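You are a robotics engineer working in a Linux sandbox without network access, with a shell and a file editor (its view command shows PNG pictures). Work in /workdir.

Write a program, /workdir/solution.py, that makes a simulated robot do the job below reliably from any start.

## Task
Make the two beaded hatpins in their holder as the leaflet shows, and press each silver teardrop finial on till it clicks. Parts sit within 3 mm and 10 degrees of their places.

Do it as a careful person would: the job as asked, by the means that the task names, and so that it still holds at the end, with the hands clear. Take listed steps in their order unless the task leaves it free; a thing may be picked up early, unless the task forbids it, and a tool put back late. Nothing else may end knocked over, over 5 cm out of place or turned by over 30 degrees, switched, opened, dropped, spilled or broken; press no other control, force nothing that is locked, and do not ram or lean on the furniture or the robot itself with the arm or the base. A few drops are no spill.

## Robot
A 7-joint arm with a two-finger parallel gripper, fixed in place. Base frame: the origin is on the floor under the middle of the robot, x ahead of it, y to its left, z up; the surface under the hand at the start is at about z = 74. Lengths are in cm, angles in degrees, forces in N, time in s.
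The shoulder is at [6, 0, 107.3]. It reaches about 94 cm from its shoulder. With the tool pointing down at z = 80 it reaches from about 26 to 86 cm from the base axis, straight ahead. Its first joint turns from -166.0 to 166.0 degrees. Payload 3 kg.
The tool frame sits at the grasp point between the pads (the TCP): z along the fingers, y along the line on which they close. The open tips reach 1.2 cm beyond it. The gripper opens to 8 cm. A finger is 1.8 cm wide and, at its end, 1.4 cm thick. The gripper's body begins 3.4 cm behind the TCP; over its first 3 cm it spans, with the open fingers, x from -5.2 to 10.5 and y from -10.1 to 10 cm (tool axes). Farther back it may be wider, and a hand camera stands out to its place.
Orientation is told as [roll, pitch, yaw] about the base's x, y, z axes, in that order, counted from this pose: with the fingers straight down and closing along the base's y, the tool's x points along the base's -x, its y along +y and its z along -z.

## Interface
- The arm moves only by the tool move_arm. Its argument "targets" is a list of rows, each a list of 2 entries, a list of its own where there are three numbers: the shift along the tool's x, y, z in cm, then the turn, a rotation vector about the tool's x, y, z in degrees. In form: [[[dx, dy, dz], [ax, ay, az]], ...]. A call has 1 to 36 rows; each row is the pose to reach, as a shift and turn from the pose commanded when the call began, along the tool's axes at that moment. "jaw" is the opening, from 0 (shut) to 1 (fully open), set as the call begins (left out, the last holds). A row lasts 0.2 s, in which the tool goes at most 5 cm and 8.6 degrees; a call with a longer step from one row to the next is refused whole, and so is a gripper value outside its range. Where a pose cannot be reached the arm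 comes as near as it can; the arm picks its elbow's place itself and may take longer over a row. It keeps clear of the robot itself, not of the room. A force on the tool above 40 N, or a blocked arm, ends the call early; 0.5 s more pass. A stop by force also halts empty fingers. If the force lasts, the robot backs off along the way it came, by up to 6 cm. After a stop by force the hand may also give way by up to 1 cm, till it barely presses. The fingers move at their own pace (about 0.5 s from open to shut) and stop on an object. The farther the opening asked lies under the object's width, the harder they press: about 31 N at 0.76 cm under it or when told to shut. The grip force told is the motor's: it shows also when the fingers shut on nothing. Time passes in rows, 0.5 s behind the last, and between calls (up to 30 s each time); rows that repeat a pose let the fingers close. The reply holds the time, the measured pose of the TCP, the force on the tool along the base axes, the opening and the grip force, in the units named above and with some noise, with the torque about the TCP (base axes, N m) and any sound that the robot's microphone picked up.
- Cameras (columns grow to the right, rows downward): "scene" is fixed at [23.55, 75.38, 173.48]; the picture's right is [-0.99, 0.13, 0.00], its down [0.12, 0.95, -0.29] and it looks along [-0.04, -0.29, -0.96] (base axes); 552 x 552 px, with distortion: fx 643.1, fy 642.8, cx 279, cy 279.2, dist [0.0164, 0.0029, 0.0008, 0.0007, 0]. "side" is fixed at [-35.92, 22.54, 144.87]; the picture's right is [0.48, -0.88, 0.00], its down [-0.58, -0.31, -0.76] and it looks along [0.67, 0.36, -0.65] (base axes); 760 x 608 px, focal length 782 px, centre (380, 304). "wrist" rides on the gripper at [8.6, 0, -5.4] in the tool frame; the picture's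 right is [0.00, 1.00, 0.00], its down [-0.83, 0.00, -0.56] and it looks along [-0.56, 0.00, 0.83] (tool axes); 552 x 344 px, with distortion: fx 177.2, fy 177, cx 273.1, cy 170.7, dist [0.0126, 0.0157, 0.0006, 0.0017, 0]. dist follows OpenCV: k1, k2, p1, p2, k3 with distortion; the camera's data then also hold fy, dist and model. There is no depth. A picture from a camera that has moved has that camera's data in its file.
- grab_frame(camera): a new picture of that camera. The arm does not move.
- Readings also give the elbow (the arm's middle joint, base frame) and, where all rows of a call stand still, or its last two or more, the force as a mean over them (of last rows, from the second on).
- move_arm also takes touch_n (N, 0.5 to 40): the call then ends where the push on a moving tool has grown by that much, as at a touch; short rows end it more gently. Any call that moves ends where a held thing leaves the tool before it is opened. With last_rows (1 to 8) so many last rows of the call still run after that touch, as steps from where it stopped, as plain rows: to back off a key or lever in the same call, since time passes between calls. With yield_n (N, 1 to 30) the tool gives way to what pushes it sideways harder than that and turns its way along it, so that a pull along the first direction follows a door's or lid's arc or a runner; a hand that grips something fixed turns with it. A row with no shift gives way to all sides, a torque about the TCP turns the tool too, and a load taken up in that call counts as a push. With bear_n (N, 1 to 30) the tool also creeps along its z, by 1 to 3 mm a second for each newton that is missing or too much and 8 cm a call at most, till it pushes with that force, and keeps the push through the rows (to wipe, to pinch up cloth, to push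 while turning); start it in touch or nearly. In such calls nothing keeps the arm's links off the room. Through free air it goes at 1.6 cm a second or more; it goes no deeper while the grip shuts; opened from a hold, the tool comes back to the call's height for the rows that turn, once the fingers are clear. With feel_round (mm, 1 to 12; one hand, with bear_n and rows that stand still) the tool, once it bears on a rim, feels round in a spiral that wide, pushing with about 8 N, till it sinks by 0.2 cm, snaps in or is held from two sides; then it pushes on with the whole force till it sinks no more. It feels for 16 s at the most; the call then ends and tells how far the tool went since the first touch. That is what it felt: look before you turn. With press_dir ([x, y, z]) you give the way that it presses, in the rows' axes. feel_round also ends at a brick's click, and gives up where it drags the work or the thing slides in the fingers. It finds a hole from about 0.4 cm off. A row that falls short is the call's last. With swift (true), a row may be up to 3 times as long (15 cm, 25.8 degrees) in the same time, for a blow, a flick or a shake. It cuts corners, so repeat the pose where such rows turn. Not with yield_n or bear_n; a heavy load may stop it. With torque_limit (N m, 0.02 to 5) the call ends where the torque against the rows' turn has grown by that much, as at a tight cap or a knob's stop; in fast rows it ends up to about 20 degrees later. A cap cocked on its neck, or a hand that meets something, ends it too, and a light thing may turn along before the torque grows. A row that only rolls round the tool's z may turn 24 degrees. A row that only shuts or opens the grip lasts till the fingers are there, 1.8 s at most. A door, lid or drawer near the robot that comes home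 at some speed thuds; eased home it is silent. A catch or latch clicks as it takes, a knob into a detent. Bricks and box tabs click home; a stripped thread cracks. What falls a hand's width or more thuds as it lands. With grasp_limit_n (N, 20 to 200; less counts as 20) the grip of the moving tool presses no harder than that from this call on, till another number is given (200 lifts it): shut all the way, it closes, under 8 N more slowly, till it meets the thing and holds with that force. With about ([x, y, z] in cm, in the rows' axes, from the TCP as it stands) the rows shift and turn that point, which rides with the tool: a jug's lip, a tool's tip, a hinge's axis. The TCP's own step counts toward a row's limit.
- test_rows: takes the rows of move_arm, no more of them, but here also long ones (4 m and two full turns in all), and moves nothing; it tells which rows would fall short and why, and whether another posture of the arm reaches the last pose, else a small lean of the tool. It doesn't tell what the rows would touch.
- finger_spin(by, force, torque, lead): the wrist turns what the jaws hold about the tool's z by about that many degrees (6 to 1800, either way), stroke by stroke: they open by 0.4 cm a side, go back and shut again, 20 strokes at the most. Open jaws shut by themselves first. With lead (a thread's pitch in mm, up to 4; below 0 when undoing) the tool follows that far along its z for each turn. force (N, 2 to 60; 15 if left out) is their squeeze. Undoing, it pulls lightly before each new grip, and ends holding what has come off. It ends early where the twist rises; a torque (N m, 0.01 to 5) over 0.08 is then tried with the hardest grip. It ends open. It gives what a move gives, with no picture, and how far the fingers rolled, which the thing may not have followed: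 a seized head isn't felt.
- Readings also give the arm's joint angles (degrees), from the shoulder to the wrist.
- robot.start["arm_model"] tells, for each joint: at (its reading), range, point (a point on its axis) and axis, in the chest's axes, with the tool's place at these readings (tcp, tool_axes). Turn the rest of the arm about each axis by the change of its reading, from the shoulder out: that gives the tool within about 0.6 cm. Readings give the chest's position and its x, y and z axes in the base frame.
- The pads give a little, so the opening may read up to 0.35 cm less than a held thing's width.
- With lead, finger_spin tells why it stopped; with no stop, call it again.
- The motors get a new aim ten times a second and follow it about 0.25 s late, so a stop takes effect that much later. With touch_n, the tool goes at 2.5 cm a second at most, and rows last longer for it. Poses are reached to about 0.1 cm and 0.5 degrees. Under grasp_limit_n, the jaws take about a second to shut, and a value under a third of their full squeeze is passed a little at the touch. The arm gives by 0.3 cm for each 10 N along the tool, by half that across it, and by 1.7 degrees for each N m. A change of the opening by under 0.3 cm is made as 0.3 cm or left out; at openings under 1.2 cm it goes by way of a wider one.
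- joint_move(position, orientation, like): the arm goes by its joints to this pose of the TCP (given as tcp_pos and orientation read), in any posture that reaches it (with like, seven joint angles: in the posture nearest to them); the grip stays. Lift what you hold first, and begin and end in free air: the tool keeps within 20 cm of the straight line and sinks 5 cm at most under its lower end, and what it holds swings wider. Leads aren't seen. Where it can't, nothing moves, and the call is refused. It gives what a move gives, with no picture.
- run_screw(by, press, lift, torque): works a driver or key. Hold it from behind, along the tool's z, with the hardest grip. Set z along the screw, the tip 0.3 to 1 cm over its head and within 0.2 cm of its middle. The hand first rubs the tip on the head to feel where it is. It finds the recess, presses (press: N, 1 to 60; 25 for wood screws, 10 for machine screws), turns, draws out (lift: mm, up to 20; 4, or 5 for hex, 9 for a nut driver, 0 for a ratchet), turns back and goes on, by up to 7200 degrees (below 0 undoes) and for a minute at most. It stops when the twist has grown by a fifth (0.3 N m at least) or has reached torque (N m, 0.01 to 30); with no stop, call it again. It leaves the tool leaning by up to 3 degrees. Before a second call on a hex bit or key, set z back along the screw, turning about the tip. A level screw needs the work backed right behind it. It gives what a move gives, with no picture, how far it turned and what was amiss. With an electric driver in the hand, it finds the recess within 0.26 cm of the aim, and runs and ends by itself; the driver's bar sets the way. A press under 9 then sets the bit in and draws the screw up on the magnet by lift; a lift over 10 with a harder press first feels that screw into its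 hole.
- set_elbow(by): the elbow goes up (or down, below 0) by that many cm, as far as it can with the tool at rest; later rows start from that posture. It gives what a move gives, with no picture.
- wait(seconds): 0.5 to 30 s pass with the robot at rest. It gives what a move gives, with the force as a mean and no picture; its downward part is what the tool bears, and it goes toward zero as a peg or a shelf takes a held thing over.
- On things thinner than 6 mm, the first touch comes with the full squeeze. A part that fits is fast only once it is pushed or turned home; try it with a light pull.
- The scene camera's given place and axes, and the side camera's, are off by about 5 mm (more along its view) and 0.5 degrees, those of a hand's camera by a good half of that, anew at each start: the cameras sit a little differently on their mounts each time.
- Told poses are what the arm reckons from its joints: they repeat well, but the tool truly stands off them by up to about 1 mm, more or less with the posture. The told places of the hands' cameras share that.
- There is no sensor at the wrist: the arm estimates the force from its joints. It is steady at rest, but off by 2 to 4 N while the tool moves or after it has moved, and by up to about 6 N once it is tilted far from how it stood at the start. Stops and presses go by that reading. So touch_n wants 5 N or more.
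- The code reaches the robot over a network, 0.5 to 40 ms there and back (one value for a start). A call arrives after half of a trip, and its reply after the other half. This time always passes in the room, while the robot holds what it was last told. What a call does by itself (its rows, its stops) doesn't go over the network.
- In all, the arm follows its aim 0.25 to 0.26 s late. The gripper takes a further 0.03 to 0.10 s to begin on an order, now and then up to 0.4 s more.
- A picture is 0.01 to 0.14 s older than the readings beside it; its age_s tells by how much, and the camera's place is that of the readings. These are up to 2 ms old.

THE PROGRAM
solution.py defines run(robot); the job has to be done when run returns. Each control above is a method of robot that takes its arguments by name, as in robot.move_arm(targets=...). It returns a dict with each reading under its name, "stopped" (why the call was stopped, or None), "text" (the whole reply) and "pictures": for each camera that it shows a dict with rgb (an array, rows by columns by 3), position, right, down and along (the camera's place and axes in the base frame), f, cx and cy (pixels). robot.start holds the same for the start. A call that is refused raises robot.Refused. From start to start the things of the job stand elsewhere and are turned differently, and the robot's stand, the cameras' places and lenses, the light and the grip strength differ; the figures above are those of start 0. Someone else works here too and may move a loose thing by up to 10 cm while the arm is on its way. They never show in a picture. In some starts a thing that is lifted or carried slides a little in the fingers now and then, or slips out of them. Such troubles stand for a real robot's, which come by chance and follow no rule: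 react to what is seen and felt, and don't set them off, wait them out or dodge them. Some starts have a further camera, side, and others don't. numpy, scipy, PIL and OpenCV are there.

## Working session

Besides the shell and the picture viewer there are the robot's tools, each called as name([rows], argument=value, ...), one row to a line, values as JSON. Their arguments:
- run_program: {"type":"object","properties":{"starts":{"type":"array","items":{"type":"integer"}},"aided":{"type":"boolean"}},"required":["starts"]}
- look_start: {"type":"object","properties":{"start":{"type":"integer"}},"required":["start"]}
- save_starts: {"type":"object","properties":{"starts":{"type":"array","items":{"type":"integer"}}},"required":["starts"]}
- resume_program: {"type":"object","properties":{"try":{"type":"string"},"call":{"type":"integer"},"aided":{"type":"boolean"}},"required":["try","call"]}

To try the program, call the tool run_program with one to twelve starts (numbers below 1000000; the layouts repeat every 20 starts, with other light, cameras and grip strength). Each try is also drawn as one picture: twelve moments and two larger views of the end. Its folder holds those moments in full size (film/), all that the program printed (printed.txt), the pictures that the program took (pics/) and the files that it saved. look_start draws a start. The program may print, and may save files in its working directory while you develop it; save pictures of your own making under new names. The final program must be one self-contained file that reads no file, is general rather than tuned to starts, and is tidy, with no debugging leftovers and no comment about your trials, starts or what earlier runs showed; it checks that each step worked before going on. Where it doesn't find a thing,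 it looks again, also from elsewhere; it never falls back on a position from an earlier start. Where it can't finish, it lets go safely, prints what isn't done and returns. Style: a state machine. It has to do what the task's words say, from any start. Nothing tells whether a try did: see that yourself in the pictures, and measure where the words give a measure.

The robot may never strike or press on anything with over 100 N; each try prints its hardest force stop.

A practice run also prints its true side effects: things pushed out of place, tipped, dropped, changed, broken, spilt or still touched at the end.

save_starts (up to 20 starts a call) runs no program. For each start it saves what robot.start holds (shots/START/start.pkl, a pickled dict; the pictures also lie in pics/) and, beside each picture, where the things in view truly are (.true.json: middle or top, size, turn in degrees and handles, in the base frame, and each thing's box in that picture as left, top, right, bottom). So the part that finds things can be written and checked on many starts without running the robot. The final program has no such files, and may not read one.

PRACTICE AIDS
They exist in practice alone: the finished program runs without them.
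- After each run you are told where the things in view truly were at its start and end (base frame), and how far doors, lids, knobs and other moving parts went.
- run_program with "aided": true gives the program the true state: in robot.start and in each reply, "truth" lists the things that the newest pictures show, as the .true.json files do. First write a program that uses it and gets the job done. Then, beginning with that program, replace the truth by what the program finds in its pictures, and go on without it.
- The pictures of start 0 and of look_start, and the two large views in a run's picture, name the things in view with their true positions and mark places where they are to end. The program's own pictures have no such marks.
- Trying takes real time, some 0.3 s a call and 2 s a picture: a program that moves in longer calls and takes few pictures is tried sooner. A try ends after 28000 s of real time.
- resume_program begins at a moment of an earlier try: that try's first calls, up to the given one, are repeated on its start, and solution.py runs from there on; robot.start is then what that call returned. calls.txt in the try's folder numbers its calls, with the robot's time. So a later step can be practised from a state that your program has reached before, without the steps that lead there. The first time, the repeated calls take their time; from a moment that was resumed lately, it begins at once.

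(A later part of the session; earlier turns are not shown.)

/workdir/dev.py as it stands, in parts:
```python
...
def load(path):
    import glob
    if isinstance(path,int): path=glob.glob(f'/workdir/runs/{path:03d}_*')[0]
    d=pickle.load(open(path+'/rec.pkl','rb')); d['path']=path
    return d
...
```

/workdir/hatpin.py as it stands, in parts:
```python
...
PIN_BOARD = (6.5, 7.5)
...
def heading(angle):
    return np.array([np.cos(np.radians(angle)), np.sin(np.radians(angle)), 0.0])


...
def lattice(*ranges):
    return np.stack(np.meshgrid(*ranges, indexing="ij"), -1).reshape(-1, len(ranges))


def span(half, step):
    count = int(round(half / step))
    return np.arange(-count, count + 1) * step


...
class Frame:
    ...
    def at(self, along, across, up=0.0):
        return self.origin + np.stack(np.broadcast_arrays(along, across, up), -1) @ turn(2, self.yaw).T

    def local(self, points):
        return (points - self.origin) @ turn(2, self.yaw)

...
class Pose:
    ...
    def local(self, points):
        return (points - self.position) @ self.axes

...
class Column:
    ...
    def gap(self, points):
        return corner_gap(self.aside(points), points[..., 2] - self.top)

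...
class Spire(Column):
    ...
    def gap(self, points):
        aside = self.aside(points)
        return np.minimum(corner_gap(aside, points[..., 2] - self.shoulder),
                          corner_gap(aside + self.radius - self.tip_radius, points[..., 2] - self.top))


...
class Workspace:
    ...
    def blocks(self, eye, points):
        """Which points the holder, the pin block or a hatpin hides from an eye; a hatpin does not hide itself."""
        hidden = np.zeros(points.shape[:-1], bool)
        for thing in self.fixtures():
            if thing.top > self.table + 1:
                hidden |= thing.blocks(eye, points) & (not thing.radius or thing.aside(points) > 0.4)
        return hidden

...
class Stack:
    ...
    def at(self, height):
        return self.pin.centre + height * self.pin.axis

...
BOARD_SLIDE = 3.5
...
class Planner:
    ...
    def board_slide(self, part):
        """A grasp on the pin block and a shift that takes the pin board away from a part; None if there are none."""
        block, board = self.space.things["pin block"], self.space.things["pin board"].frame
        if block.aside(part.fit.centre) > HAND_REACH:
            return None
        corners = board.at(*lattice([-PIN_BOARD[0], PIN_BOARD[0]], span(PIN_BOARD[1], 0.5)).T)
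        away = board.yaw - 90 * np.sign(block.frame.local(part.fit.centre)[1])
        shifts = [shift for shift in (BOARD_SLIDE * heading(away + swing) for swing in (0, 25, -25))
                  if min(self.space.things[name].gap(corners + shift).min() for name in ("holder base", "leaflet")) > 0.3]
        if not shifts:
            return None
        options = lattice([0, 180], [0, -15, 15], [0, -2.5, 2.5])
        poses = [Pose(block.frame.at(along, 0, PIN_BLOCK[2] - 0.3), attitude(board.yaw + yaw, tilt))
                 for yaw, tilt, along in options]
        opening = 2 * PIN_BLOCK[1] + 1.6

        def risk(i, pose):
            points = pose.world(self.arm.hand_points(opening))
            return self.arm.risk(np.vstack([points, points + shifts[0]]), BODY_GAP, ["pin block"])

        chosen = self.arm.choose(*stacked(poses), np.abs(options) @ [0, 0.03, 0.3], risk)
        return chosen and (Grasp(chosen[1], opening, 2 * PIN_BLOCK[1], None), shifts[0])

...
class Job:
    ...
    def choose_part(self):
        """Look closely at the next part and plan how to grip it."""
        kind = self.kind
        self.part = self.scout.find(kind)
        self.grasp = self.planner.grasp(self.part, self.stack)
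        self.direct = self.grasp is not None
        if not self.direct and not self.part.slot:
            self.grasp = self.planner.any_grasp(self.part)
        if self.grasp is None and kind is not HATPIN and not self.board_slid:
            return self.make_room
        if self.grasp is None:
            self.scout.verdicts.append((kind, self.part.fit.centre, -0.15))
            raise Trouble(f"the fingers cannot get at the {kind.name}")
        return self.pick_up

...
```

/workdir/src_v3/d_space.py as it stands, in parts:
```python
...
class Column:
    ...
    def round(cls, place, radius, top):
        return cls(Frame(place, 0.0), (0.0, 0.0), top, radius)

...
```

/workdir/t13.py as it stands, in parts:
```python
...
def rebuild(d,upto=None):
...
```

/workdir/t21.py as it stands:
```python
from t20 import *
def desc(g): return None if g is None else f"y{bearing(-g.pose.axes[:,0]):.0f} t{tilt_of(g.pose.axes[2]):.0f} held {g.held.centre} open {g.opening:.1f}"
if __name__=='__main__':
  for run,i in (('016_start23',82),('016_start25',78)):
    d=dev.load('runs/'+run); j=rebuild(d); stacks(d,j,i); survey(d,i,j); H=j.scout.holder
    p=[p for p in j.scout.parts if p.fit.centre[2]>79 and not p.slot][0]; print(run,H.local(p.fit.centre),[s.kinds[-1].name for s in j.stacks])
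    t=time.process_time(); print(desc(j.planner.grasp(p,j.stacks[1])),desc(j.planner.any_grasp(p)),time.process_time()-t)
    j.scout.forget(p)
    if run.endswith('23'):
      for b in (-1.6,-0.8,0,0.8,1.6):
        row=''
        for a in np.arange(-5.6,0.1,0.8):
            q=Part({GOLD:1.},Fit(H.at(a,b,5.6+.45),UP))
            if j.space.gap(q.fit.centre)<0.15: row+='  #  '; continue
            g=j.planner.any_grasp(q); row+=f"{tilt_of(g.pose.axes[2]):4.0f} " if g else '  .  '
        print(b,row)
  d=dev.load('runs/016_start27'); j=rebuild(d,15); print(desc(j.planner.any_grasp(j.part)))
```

run_program(starts=[22,23,25,26,27,28,32,24], aided=true)

```text
start 22: the program ran to its end; ended at 922 s after 581 calls; force stops 0; side effects: none; picture: runs/020_start22/film.png
truly, at the start (base frame, cm): hatpin middle [38.9, 69.7, 80.8], turned 90.0 degrees; fluted bead middle [-8.5, 46.3, 74.4], turned 8.0 degrees; faceted bead middle [19.7, 48.5, 75.0], turned -118.0 degrees; glass pearl middle [-1.3, 66.9, 75.5], turned -6.0 degrees; barrel bead middle [6.9, 74.3, 74.8], turned -56.0 degrees; hatpin middle [44.5, 69.7, 80.8], turned 90.0 degrees; barrel bead middle [10.8, 57.0, 74.8], turned -90.0 degrees; fluted bead middle [15.8, 72.2, 74.4], turned -14.0 degrees; faceted bead middle [18.2, 54.5, 75.0], turned 29.0 degrees; glass pearl middle [5.0, 68.3, 75.5], turned -86.0 degrees; teardrop finial middle [27.9, 43.6, 74.6], turned -6.0 degrees; teardrop finial middle [37.8, 53.0, 74.6], turned 31.0 degrees; hatpin holder middle [19.5, 63.5, 76.8], turned 0.0 degrees
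truly, at the end (base frame, cm): hatpin middle [15.9, 63.5, 81.4], turned 126.0 degrees; fluted bead middle [23.1, 63.4, 82.5], turned -28.0 degrees; faceted bead middle [15.8, 63.4, 82.4], turned -104.0 degrees; glass pearl middle [15.9, 63.5, 84.1], turned -84.0 degrees; barrel bead middle [15.8, 63.5, 85.6], turned -55.0 degrees; hatpin middle [23.1, 63.5, 81.4], turned 148.0 degrees; barrel bead middle [23.1, 63.4, 81.3], turned -88.0 degrees; fluted bead middle [15.8, 63.4, 80.9], turned -17.0 degrees; faceted bead middle [23.1, 63.5, 84.0], turned 38.0 degrees; glass pearl middle [23.0, 63.5, 85.7], turned -85.0 degrees; teardrop finial middle [23.1, 63.5, 87.4], turned -70.0 degrees; teardrop finial middle [15.9, 63.5, 87.4], turned -112.0 degrees; hatpin holder middle [19.5, 63.5, 76.8], turned 0.0 degrees; pin board middle [41.8, 66.2, 75.8], turned 0.0 degrees; hatpin leaflet middle [14.4, 86.9, 87.3], turned 0.0 degrees; bead board middle [-0.5, 62.0, 74.6], turned 0.0 degrees
(dropped hatpin at [19.  6. 18.] )
Trouble: the part slipped out of the fingers.
Trouble: the hatpin is not in its place on the left hatpin.
(dropped gold fluted bead at [-4. -0. 15.] )
Trouble: the part slipped out of the fingers.
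(dropped glass pearl at [-4.  0. 17.] )
Trouble: the part slipped out of the fingers.
Both hatpins are made, and both finials have clicked.
cpu 76 pics 135

start 23: the program ran to its end; ended at 1009 s after 644 calls; force stops 0; side effects: none; picture: runs/020_start23/film.png
truly, at the start (base frame, cm): hatpin middle [37.7, 64.2, 80.8], turned 86.0 degrees; fluted bead middle [13.4, 59.2, 74.4], turned 151.0 degrees; faceted bead middle [17.9, 59.9, 75.0], turned 25.0 degrees; glass pearl middle [27.8, 76.4, 74.7], turned 76.0 degrees; barrel bead middle [-8.2, 71.6, 74.8], turned 92.0 degrees; hatpin middle [43.3, 63.8, 80.8], turned 86.0 degrees; barrel bead middle [18.6, 55.2, 74.8], turned -22.0 degrees; fluted bead middle [-1.6, 61.7, 75.2], turned -51.0 degrees; faceted bead middle [4.9, 71.2, 75.0], turned -47.0 degrees; glass pearl middle [20.5, 51.6, 74.7], turned -157.0 degrees; teardrop finial middle [40.1, 72.0, 74.6], turned 5.0 degrees; teardrop finial middle [33.8, 72.0, 74.6], turned 74.0 degrees
truly, at the end (base frame, cm): hatpin middle [15.9, 68.5, 81.4], turned 128.0 degrees; fluted bead middle [15.8, 68.5, 80.9], turned 161.0 degrees; faceted bead middle [15.9, 68.4, 82.4], turned 13.0 degrees; glass pearl middle [15.9, 68.5, 84.1], turned -73.0 degrees; barrel bead middle [15.8, 68.6, 85.6], turned 22.0 degrees; hatpin middle [23.1, 68.5, 81.4], turned 97.0 degrees; barrel bead middle [23.1, 68.5, 81.3], turned 5.0 degrees; fluted bead middle [23.1, 68.5, 82.5], turned -115.0 degrees; faceted bead middle [23.1, 68.5, 84.0], turned -62.0 degrees; glass pearl middle [23.1, 68.4, 85.7], turned -178.0 degrees; teardrop finial middle [23.1, 68.5, 87.4], turned -88.0 degrees; teardrop finial middle [15.9, 68.5, 87.4],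 turned -130.0 degrees; hatpin holder middle [19.5, 68.5, 76.8], turned 0.0 degrees; pin board middle [40.2, 60.6, 75.8], turned -4.0 degrees; hatpin leaflet middle [25.3, 91.8, 87.3], turned 0.0 degrees; bead board middle [0.0, 56.6, 74.6], turned -2.0 degrees
(dropped hatpin at [18. -4. 18.] )
Trouble: the part slipped out of the fingers.
Trouble: the hatpin is not in its place on the left hatpin.
(dropped red faceted bead at [-4.  0. 15.] )
Trouble: the part slipped out of the fingers.
(dropped gold fluted bead at [ 4.  0. 15.] )
Trouble: the part slipped out of the fingers.
Trouble: the glass pearl has gone from its place.
(dropped purple faceted bead at [ 4.  0. 17.] )
Trouble: the part slipped out of the fingers.
Both hatpins are made, and both finials have clicked.
cpu 83 pics 148

start 25: the program ran to its end; ended at 1235 s after 768 calls; force stops 0; side effects: none; picture: runs/020_start25/film.png
truly, at the start (base frame, cm): hatpin middle [52.0, 18.7, 80.8], turned 58.0 degrees; fluted bead middle [21.7, 50.4, 74.4], turned 104.0 degrees; faceted bead middle [49.7, 44.5, 75.0], turned -134.0 degrees; glass pearl middle [36.1, 48.0, 75.5], turned 112.0 degrees; barrel bead middle [36.3, 35.6, 74.8], turned 70.0 degrees; hatpin middle [56.8, 15.8, 80.8], turned 58.0 degrees; barrel bead middle [30.0, 34.2, 74.8], turned 95.0 degrees; fluted bead middle [38.3, 19.0, 74.4], turned 0.0 degrees; faceted bead middle [41.6, 55.9, 75.0], turned 144.0 degrees; glass pearl middle [18.0, 35.7, 74.7], turned 21.0 degrees; teardrop finial middle [61.5, 10.3, 74.6], turned 157.0 degrees; teardrop finial middle [54.5, 20.1, 75.4], turned 168.0 degrees; pin board middle [52.7, 14.3, 75.8], turned -32.0 degrees; hatpin holder middle [48.1, 34.6, 76.8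], turned -45.0 degrees
truly, at the end (base frame, cm): hatpin middle [45.5, 37.2, 81.4], turned 82.0 degrees; fluted bead middle [50.6, 32.1, 82.5], turned -16.0 degrees; faceted bead middle [45.5, 37.2, 82.4], turned -121.0 degrees; glass pearl middle [50.7, 32.1, 85.7], turned 97.0 degrees; barrel bead middle [45.6, 37.2, 85.6], turned 78.0 degrees; hatpin middle [50.6, 32.1, 81.4], turned 49.0 degrees; barrel bead middle [50.6, 32.1, 81.3], turned 97.0 degrees; fluted bead middle [45.5, 37.2, 80.9], turned 13.0 degrees; faceted bead middle [50.6, 32.0, 84.0], turned 158.0 degrees; glass pearl middle [45.6, 37.1, 84.1], turned -8.0 degrees; teardrop finial middle [50.6, 32.1, 87.4], turned -161.0 degrees; teardrop finial middle [45.5, 37.2, 87.4], turned -130.0 degrees; hatpin holder middle [48.1, 34.6, 76.8], turned -45.0 degrees; pin board middle [52.4, 14.4, 75.8], turned -31.0 degrees; hatpin leaflet middle [69.6, 43.4, 87.3], turned -44.0 degrees; bead board middle [32.9, 47.7, 74.6], turned -45.0 degrees
(dropped hatpin at [14. -8. 18.] )
Trouble: the part slipped out of the fingers.
Trouble: the hatpin is not in its place on the left hatpin.
(dropped gold fluted bead at [ 1. -1. 18.] )
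Trouble: the part slipped out of the fingers.
Trouble: the gold fluted bead is not in its place on the left hatpin.
Trouble: the gold fluted bead has gone from its place.
Trouble: no gold fluted bead is to be seen.
Trouble: no gold fluted bead is to be seen.
(dropped purple faceted bead at [ 4. -0. 15.] )
Trouble: the part slipped out of the fingers.
(dropped black barrel bead at [-8.  0. 17.] )
Trouble: the part slipped out of the fingers.
Trouble: the black barrel bead is not in its place on the left hatpin.
Both hatpins are made, and both finials have clicked.
cpu 125 pics 191

start 26: the program ran to its end; ended at 852 s after 427 calls; force stops 0; side effects: none; picture: runs/020_start26/film.png
truly, at the start (base frame, cm): hatpin middle [42.9, 63.5, 80.8], turned 89.0 degrees; fluted bead middle [19.9, 67.3, 74.4], turned -14.0 degrees; faceted bead middle [12.7, 42.6, 75.0], turned -160.0 degrees; glass pearl middle [46.4, 41.9, 74.7], turned -124.0 degrees; barrel bead middle [-0.5, 53.4, 74.8], turned 64.0 degrees; hatpin middle [48.5, 63.4, 80.8], turned 89.0 degrees; barrel bead middle [28.2, 48.9, 74.8], turned 67.0 degrees; fluted bead middle [35.3, 66.6, 74.4], turned -168.0 degrees; faceted bead middle [6.2, 45.3, 75.0], turned 74.0 degrees; glass pearl middle [29.8, 42.1, 74.7], turned 143.0 degrees; teardrop finial middle [33.9, 44.3, 74.6], turned 35.0 degrees; teardrop finial middle [61.1, 48.4, 74.6], turned -52.0 degrees; hatpin holder middle [29.5, 58.5, 76.8], turned 0.0 degrees; pin board middle [45.8, 60.0, 75.8], turned -1.0 degrees; bead board middle [9.5, 57.0, 74.6], turned 0.0 degrees; hatpin leaflet middle [32.3, 80.5, 87.3], turned 0.0 degrees
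truly, at the end (base frame, cm): hatpin middle [25.9, 58.5, 81.4], turned 131.0 degrees; fluted bead middle [19.9, 67.3, 74.4], turned -14.0 degrees; faceted bead middle [12.7, 42.6, 75.0], turned -160.0 degrees; glass pearl middle [46.4, 41.9, 74.7], turned -124.0 degrees; barrel bead middle [-0.5, 53.4, 74.8], turned 64.0 degrees; hatpin middle [36.1, 64.7, 74.6], turned -130.0 degrees; barrel bead middle [28.2, 48.9, 74.8], turned 67.0 degrees; fluted bead middle [35.3, 66.6, 74.4], turned -168.0 degrees; faceted bead middle [6.2, 45.3, 75.0], turned 74.0 degrees; glass pearl middle [29.8, 42.1, 74.7], turned 143.0 degrees; teardrop finial middle [33.9, 44.3, 74.6], turned 35.0 degrees; teardrop finial middle [61.1, 48.4, 74.6], turned -52.0 degrees; pin board middle [45.7, 60.0, 75.8], turned -1.0 degrees; hatpin holder middle [29.5, 58.5, 76.8], turned 0.0 degrees; hatpin leaflet middle [32.3, 80.5, 87.3], turned 0.0 degrees; bead board middle [9.5, 57.0, 74.6], turned 0.0 degrees
(dropped hatpin at [ 7.  2. 18.] )
Trouble: the part slipped out of the fingers.
Trouble: the hatpin is not in its place on the right hatpin.
Trouble: the hatpin has gone from its place.
Trouble: the hatpin has gone from its place.
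Trouble: the fingers met something beside the hatpin.
Trouble: the fingers cannot get at the hatpin.
Trouble: the fingers cannot get at the hatpin.
Trouble: the fingers cannot get at the hatpin.
Trouble: the fingers cannot get at the hatpin.
Trouble: the fingers met something beside the hatpin.
Trouble: the fingers cannot get at the hatpin.
Trouble: the fingers cannot get at the hatpin.
Not done: hatpin of the right hatpin, gold fluted bead of the left hatpin, teal barrel bead of the right hatpin, red faceted bead of the left hatpin, gold fluted bead of the right hatpin, glass pearl of the left hatpin, purple faceted bead of the right hatpin, black barrel bead of the left hatpin, glass pearl of the right hatpin, silver finial of the left hatpin, silver finial of the right hatpin
cpu 365 pics 151

start 27: the program ran to its end; ended at 1113 s after 711 calls; force stops 0; side effects: none; picture: runs/020_start27/film.png
truly, at the start (base frame, cm): hatpin middle [44.7, 68.5, 80.8], turned 82.0 degrees; fluted bead middle [12.4, 78.1, 74.4], turned 28.0 degrees; faceted bead middle [26.0, 76.7, 75.0], turned -11.0 degrees; glass pearl middle [30.5, 57.3, 74.7], turned 54.0 degrees; barrel bead middle [22.0, 78.1, 74.8], turned 32.0 degrees; hatpin middle [50.2, 67.7, 80.8], turned 82.0 degrees; barrel bead middle [17.2, 78.6, 74.8], turned -160.0 degrees; fluted bead middle [-0.7, 72.3, 74.4], turned -32.0 degrees; faceted bead middle [2.0, 78.6, 75.0], turned 146.0 degrees; glass pearl middle [34.1, 51.6, 74.7], turned -156.0 degrees; teardrop finial middle [49.4, 76.9, 74.6], turned -6.0 degrees; teardrop finial middle [48.1, 73.3, 74.6], turned 101.0 degrees
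truly, at the end (base frame, cm): hatpin middle [25.9, 68.5, 81.4], turned 170.0 degrees; fluted bead middle [33.1, 68.5, 82.5], turned 32.0 degrees; faceted bead middle [25.9, 68.4, 82.4], turned -14.0 degrees; glass pearl middle [25.9, 68.5, 84.1], turned 57.0 degrees; barrel bead middle [25.9, 68.5, 85.6], turned 42.0 degrees; hatpin middle [33.1, 68.5, 81.4], turned 120.0 degrees; barrel bead middle [33.1, 68.5, 81.3], turned -148.0 degrees; fluted bead middle [25.9, 68.5, 80.9], turned -121.0 degrees; faceted bead middle [33.1, 68.4, 84.0], turned -173.0 degrees; glass pearl middle [33.1, 68.6, 85.7], turned -125.0 degrees; teardrop finial middle [49.4, 76.9, 74.6], turned -6.0 degrees; teardrop finial middle [48.1, 73.3, 74.6], turned 101.0 degrees; pin board middle [47.0, 64.7, 75.8], turned -8.0 degrees; hatpin holder middle [29.5, 68.5, 76.8], turned 0.0 degrees; hatpin leaflet middle [30.8, 91.4, 87.3], turned -1.0 degrees; bead board middle [9.5, 67.0, 74.6], turned 0.0 degrees
(dropped hatpin at [-8. -0. 17.] )
Trouble: the part slipped out of the fingers.
Trouble: the hatpin is not in its place on the left hatpin.
Trouble: the hatpin has gone from its place.
(dropped teal barrel bead at [ 4. -0. 17.] )
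Trouble: the part slipped out of the fingers.
Trouble: the fingers cannot get at the silver finial.
Trouble: the fingers cannot get at the silver finial.
Trouble: the fingers cannot get at the silver finial.
Trouble: the fingers cannot get at the silver finial.
Trouble: the fingers cannot get at the silver finial.
Trouble: the fingers cannot get at the silver finial.
Trouble: the fingers cannot get at the silver finial.
Trouble: the fingers cannot get at the silver finial.
Trouble: the fingers cannot get at the silver finial.
Trouble: the fingers cannot get at the silver finial.
Trouble: the fingers cannot get at the silver finial.
Trouble: the fingers cannot get at the silver finial.
Not done: silver finial of the left hatpin, silver finial of the right hatpin
cpu 196 pics 222

start 28: the program ran to its end; ended at 898 s after 582 calls; force stops 0; side effects: none; picture: runs/020_start28/film.png
truly, at the start (base frame, cm): hatpin middle [44.8, 69.1, 80.8], turned 72.0 degrees; fluted bead middle [0.5, 56.3, 75.2], turned -74.0 degrees; faceted bead middle [-2.7, 80.1, 75.0], turned -66.0 degrees; glass pearl middle [16.0, 44.4, 74.7], turned 154.0 degrees; barrel bead middle [10.4, 73.1, 74.8], turned 73.0 degrees; hatpin middle [50.2, 67.4, 80.8], turned 72.0 degrees; barrel bead middle [21.8, 70.3, 74.8], turned 124.0 degrees; fluted bead middle [-5.1, 66.0, 74.4], turned 117.0 degrees; faceted bead middle [2.5, 50.5, 75.0], turned 65.0 degrees; glass pearl middle [17.2, 49.8, 74.7], turned 167.0 degrees; teardrop finial middle [16.0, 74.0, 74.6], turned 82.0 degrees; teardrop finial middle [22.6, 44.4, 74.6], turned 49.0 degrees; hatpin holder middle [24.5, 63.5, 76.8], turned 0.0 degrees; bead board middle [4.5, 62.0, 74.6], turned 0.0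 degrees; acorn nut middle [-8.7, 49.0, 75.7], turned 90.0 degrees; spare green bead middle [-0.5, 61.5, 75.8], turned 90.0 degrees
truly, at the end (base frame, cm): hatpin middle [20.9, 63.5, 81.4], turned 103.0 degrees; fluted bead middle [28.1, 63.5, 82.5], turned -180.0 degrees; faceted bead middle [20.9, 63.5, 82.4], turned 133.0 degrees; glass pearl middle [28.1, 63.5, 85.7], turned 163.0 degrees; barrel bead middle [20.8, 63.5, 85.6], turned 73.0 degrees; hatpin middle [28.1, 63.5, 81.4], turned 111.0 degrees; barrel bead middle [28.1, 63.5, 81.3], turned 99.0 degrees; fluted bead middle [20.9, 63.5, 80.9], turned 23.0 degrees; faceted bead middle [28.0, 63.4, 84.0], turned 61.0 degrees; glass pearl middle [20.8, 63.5, 84.1], turned -170.0 degrees; teardrop finial middle [20.9, 63.5, 87.4], turned -63.0 degrees; teardrop finial middle [28.1, 63.5, 87.4], turned -71.0 degrees; hatpin holder middle [24.5, 63.5, 76.8], turned 0.0 degrees; pin board middle [46.5, 65.0, 75.8], turned -18.0 degrees; hatpin leaflet middle [24.8, 86.7, 87.3], turned 1.0 degrees; bead board middle [4.5, 62.0, 74.6], turned 0.0 degrees
(dropped hatpin at [-4. -0. 16.] )
Trouble: the part slipped out of the fingers.
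(dropped glass pearl at [-4.  0. 17.] )
Trouble: the part slipped out of the fingers.
(dropped purple faceted bead at [ 3.  0. 15.] )
Trouble: the part slipped out of the fingers.
(dropped black barrel bead at [-4.  0. 15.] )
Trouble: the part slipped out of the fingers.
Both hatpins are made, and both finials have clicked.
cpu 54 pics 127

start 32: the program ran to its end; ended at 1025 s after 638 calls; force stops 0; side effects: none; picture: runs/020_start32/film.png
truly, at the start (base frame, cm): hatpin middle [39.4, 62.3, 80.8], turned 97.0 degrees; fluted bead middle [7.0, 70.1, 75.2], turned 124.0 degrees; faceted bead middle [-1.0, 74.8, 75.0], turned -96.0 degrees; glass pearl middle [14.0, 44.0, 74.7], turned 66.0 degrees; barrel bead middle [19.7, 42.9, 74.8], turned 79.0 degrees; hatpin middle [44.9, 63.0, 80.8], turned 97.0 degrees; barrel bead middle [13.9, 53.8, 74.8], turned -105.0 degrees; fluted bead middle [-4.1, 48.9, 74.4], turned 62.0 degrees; faceted bead middle [18.5, 46.5, 75.0], turned 92.0 degrees; glass pearl middle [28.2, 54.7, 74.7], turned 179.0 degrees; teardrop finial middle [30.6, 69.6, 74.6], turned -38.0 degrees; teardrop finial middle [17.6, 51.6, 74.6], turned -176.0 degrees; acorn nut middle [-8.7, 49.0, 75.7], turned 90.0 degrees; acorn nut middle [-12.3, 52.1, 75.7], turned 90.0 degrees; acorn nut middle [-8.7, 55.2, 75.7], turned 90.0 degrees; acorn nut middle [-12.3, 58.3, 75.7], turned 90.0 degrees
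truly, at the end (base frame, cm): hatpin middle [20.9, 63.5, 81.4], turned 133.0 degrees; fluted bead middle [20.9, 63.5, 80.9], turned 124.0 degrees; faceted bead middle [20.9, 63.4, 82.4], turned -104.0 degrees; glass pearl middle [28.1, 63.5, 85.7], turned 74.0 degrees; barrel bead middle [21.0, 63.5, 85.6], turned 116.0 degrees; hatpin middle [28.1, 63.5, 81.4], turned 86.0 degrees; barrel bead middle [28.0, 63.5, 81.3], turned 170.0 degrees; fluted bead middle [28.1, 63.5, 82.5], turned 64.0 degrees; faceted bead middle [28.1, 63.4, 84.0], turned -179.0 degrees; glass pearl middle [20.8, 63.4, 84.1], turned 178.0 degrees; teardrop finial middle [28.1, 63.5, 87.4], turned -53.0 degrees; teardrop finial middle [20.9, 63.5, 87.4], turned -72.0 degrees; hatpin holder middle [24.5, 63.5, 76.8], turned 0.0 degrees; pin board middle [42.6, 59.2, 75.8], turned 7.0 degrees; hatpin leaflet middle [33.7, 83.1, 87.3], turned -3.0 degrees; bead board middle [4.5, 62.0, 74.6], turned 0.0 degrees
(dropped hatpin at [-4.  0. 17.] )
Trouble: the part slipped out of the fingers.
Trouble: the gold fluted bead has gone from its place.
(dropped purple faceted bead at [-0.  0. 17.] )
Trouble: the part slipped out of the fingers.
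Trouble: the purple faceted bead is not in its place on the right hatpin.
(dropped black barrel bead at [-4. -0. 15.] )
Trouble: the part slipped out of the fingers.
(dropped glass pearl at [ 4.  0. 17.] )
Trouble: the part slipped out of the fingers.
Both hatpins are made, and both finials have clicked.
cpu 105 pics 150

start 24: the program ran to its end; ended at 1264 s after 775 calls; force stops 0; side effects: none; picture: runs/020_start24/film.png
truly, at the start (base frame, cm): hatpin middle [73.8, 23.8, 80.8], turned 47.0 degrees; fluted bead middle [53.1, 40.6, 74.4], turned 87.0 degrees; faceted bead middle [59.6, 40.1, 75.0], turned 40.0 degrees; glass pearl middle [48.4, 30.0, 74.7], turned 7.0 degrees; barrel bead middle [48.9, 21.4, 74.8], turned 42.0 degrees; hatpin middle [77.9, 19.9, 80.8], turned 47.0 degrees; barrel bead middle [36.4, 41.8, 75.6], turned -107.0 degrees; fluted bead middle [41.2, 41.9, 75.2], turned 25.0 degrees; faceted bead middle [50.4, 53.1, 75.0], turned -23.0 degrees; glass pearl middle [57.7, 43.7, 74.7], turned 62.0 degrees; teardrop finial middle [49.7, 44.7, 75.4], turned -143.0 degrees; teardrop finial middle [58.5, 17.8, 74.6], turned -166.0 degrees; hatpin holder middle [58.7, 31.1, 76.8], turned -45.0 degrees; bead board middle [41.7, 44.6, 74.6], turned -50.0 degrees; spare green bead middle [38.1, 48.1, 75.8], turned 40.0 degrees; pin board middle [73.6, 19.3, 75.8], turned -43.0 degrees
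truly, at the end (base frame, cm): hatpin middle [56.1, 33.6, 81.4], turned 81.0 degrees; fluted bead middle [61.3, 28.6, 82.5], turned 23.0 degrees; faceted bead middle [56.1, 33.6, 82.4], turned 55.0 degrees; glass pearl middle [61.3, 28.6, 85.7], turned 64.0 degrees; barrel bead middle [56.2, 33.6, 85.6], turned 59.0 degrees; hatpin middle [61.2, 28.6, 81.4], turned 120.0 degrees; barrel bead middle [61.3, 28.6, 81.3], turned 169.0 degrees; fluted bead middle [56.2, 33.6, 80.9], turned 19.0 degrees; faceted bead middle [61.3, 28.6, 84.0], turned -28.0 degrees; glass pearl middle [56.1, 33.6, 84.1], turned 67.0 degrees; teardrop finial middle [61.2, 28.6, 87.4], turned -40.0 degrees; teardrop finial middle [56.1, 33.6, 87.4], turned 175.0 degrees; hatpin holder middle [58.7, 31.1, 76.8], turned -45.0 degrees; pin board middle [73.4, 19.4, 75.8], turned -43.0 degrees; hatpin leaflet middle [74.7, 46.8, 87.3], turned -45.0 degrees; bead board middle [41.6, 44.6, 74.6], turned -50.0 degrees
(dropped hatpin at [16.  6. 18.] )
Trouble: the part slipped out of the fingers.
Trouble: the hatpin is not in its place on the left hatpin.
Trouble: the gold fluted bead has gone from its place.
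(dropped gold fluted bead at [-12.  -3.  18.] )
Trouble: the part slipped out of the fingers.
Trouble: the gold fluted bead is not in its place on the right hatpin.
(dropped black barrel bead at [ -0. -14.  18.] )
Trouble: the part slipped out of the fingers.
Trouble: the black barrel bead is not in its place on the left hatpin.
(dropped silver finial at [-16.   4.  35.] )
Trouble: the part slipped out of the fingers.
Both hatpins are made, and both finials have clicked.
cpu 122 pics 188
```

```bash
cd /workdir; python3 an.py 020_start27 | cut -c1-200 | sed -n '/choose_part silver/,$p' | head -12;  python3 an.py 017_start47 | cut -c1-200 | sed -n '/choose_part silver/,$p' | head -24; cat > t26.py <<'E'
from t21 import *
for run in ('020_start27','017_start47'):
    d=dev.load('runs/'+run); E=d['extra']['ev']; i=[i for i,e in enumerate(E) if e['state']=='make_room'][0]
    j=rebuild(d,i); H=j.scout.holder; print(run,i,H.local(j.part.fit.centre),j.part.fit.axis)
    block,board=j.space.things['pin block'],j.space.things['pin board'].frame; print(board,H.local(board.origin))
    corners = board.at(*lattice([-PIN_BOARD[0], PIN_BOARD[0]], span(PIN_BOARD[1], 0.5)).T)
    away = board.yaw - 90 * np.sign(block.frame.local(j.part.fit.centre)[1])
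    for sw in (0,25,-25): print(sw,[round(j.space.things[n].gap(corners+BOARD_SLIDE*heading(away+sw)).min(),2) for n in ('holder base','leaflet')])
    r=j.planner.board_slide(j.part); print(r and r[1])
E
python3 t26.py
```

```text
84 choose_part silver n489 p3  
85 make_room silver n497 p0  the fingers cannot get at the silver finial
86 recover silver n497 p0  
87 survey silver n497 p6  
88 clear silver n511 p0  
89 choose_part silver n511 p3  
90 make_room silver n517 p0  the fingers cannot get at the silver finial
91 recover silver n517 p0  
92 survey silver n517 p6  
93 clear silver n531 p0  
94 choose_part silver n531 p3  
95 make_room silver n537 p0  the fingers cannot get at the silver finial
67 choose_part silver n417 p3 sc 0.37 ld 0.10 lean 90/90 err [ 0.03  0.01 -0.02] y82 t-20 p-180 g[0.28 0.91] MOVE 
68 pick_up silver n425 p1 open 1.94 held [0.3  0.   0.98] 
69 put_down silver n433 p0 78.62:1 75.57:4 75.46:2 77.46:2 
70 clear silver n440 p0  
71 choose_part silver n440 p3 sc 0.50 ld 0.16 lean 90/90 err [ 0.07  0.03 -0.02] y153 t10 p-80 g[0.28 0.92]  
72 pick_up silver n449 p1 open 1.06 held [ 0.32 -0.    1.02] 
73 aim silver n456 p2 meas [ 0.01  0.   -0.07] a2.6,0.0 sc 0.14 true [ 0.03  0.   -0.02] tl 1 pin 0.20 [-0.01  0.06] 
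74 put_in silver n465 p0 87.66:1! 87.69:-1 
75 verify silver n470 p2  
76 press silver n479 p0 91.24:-0 92.64:1 89.71:1! 89.69:6 89.68:10 89.67:10 89.65:14 89.56:13snap 90.61:-0 
77 clear silver n495 p0  
78 choose_part silver n495 p5  
79 make_room silver n506 p0  
80 survey silver n516 p5  
81 clear silver n528 p0  
82 choose_part silver n528 p5 sc 0.22 ld 0.09 lean 90/90 err [ 0.01  0.04 -0.02] y-97 t50 p180 g[-0.55  0.87] MOVE 
83 pick_up silver n540 p1 open 1.87 held [-0.56 -0.    0.89] 
84 put_down silver n548 p0 78.6:3 75.62:4 75.52:1 77.52:1 
85 clear silver n555 p0  
86 choose_part silver n555 p3 sc 0.46 ld 0.13 lean 89/90 err [-0.01  0.04 -0.01] y97 t5 p-84 g[0.28 0.82]  
87 pick_up silver n561 p1 open 1.08 held [0.28 0.   0.83] 
88 aim silver n570 p2 meas [ 0.   -0.02 -0.03] a0.0,0.0 sc 0.17 true [ 0.08  0.01 -0.01] tl 1 pin 0.07 [0.15 0.04] 
89 put_in silver n577 p0 87.58:0! 87.58:-1 
90 verify silver n581 p2  
020_start27 85 [18.29  4.68  0.58] [0.97 0.26 0.  ]
Frame(origin=array([47.01, 64.55, 73.96]), yaw=np.float64(-8.222934697389379)) [17.5  -3.95  0.  ]
0 [np.float64(3.08), np.float64(10.35)]
25 [np.float64(4.56), np.float64(10.22)]
-25 [np.float64(1.6), np.float64(9.9)]
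None
017_start47 79 [19.55  8.45  0.58] [ 1.   -0.08  0.  ]
Frame(origin=array([47.03, 64.53, 73.97]), yaw=np.float64(-8.668166115704345)) [17.56 -3.95  0.  ]
0 [np.float64(3.13), np.float64(10.2)]
25 [np.float64(4.61), np.float64(10.09)]
-25 [np.float64(1.65), np.float64(9.75)]
[-0.53 -3.46  0.  ]
```

```bash
cd /workdir; ls; ls runs | tail -20; wc -l src/*.py; cat build.sh
```

```text
__pycache__
an.py
build.sh
dev.py
devrun.py
dump.py
fix0.npy
hatpin.py
holders.py
mont.py
pics
runs
shots
solution.py
solution_dev.py
solution_drop.py
src
src_v3
src_v4
st.py
start0
t1.py
t10.py
t11.py
t12.py
t13.py
t14.py
t15.py
t16.py
t17.py
t18.py
t19.py
t2.py
t20.py
t21.py
t22.py
t23.py
t24.py
t25.py
t26.py
t3.py
t4.py
t5.py
t6.py
t7.py
t8.py
t9.py
truth.py
v
vlib.py
xlib.py
xp.py
017_start41
017_start42
017_start43
017_start45
017_start46
017_start47
017_start48
017_start52
017_start53
017_start56
018_start43
019_start43
020_start22
020_start23
020_start24
020_start25
020_start26
020_start27
020_start28
020_start32
   181 src/a_head.py
    77 src/b_view.py
    39 src/c_holder.py
   164 src/d_space.py
   336 src/e_arm.py
   268 src/f_fit.py
   126 src/g_chart.py
   127 src/h_kit.py
   239 src/i_plan.py
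   230 src/x_scout.py
   313 src/y_job.py
  2100 total
#!/bin/bash
cd /workdir; cat src/[a-z]_*.py > hatpin.py
```

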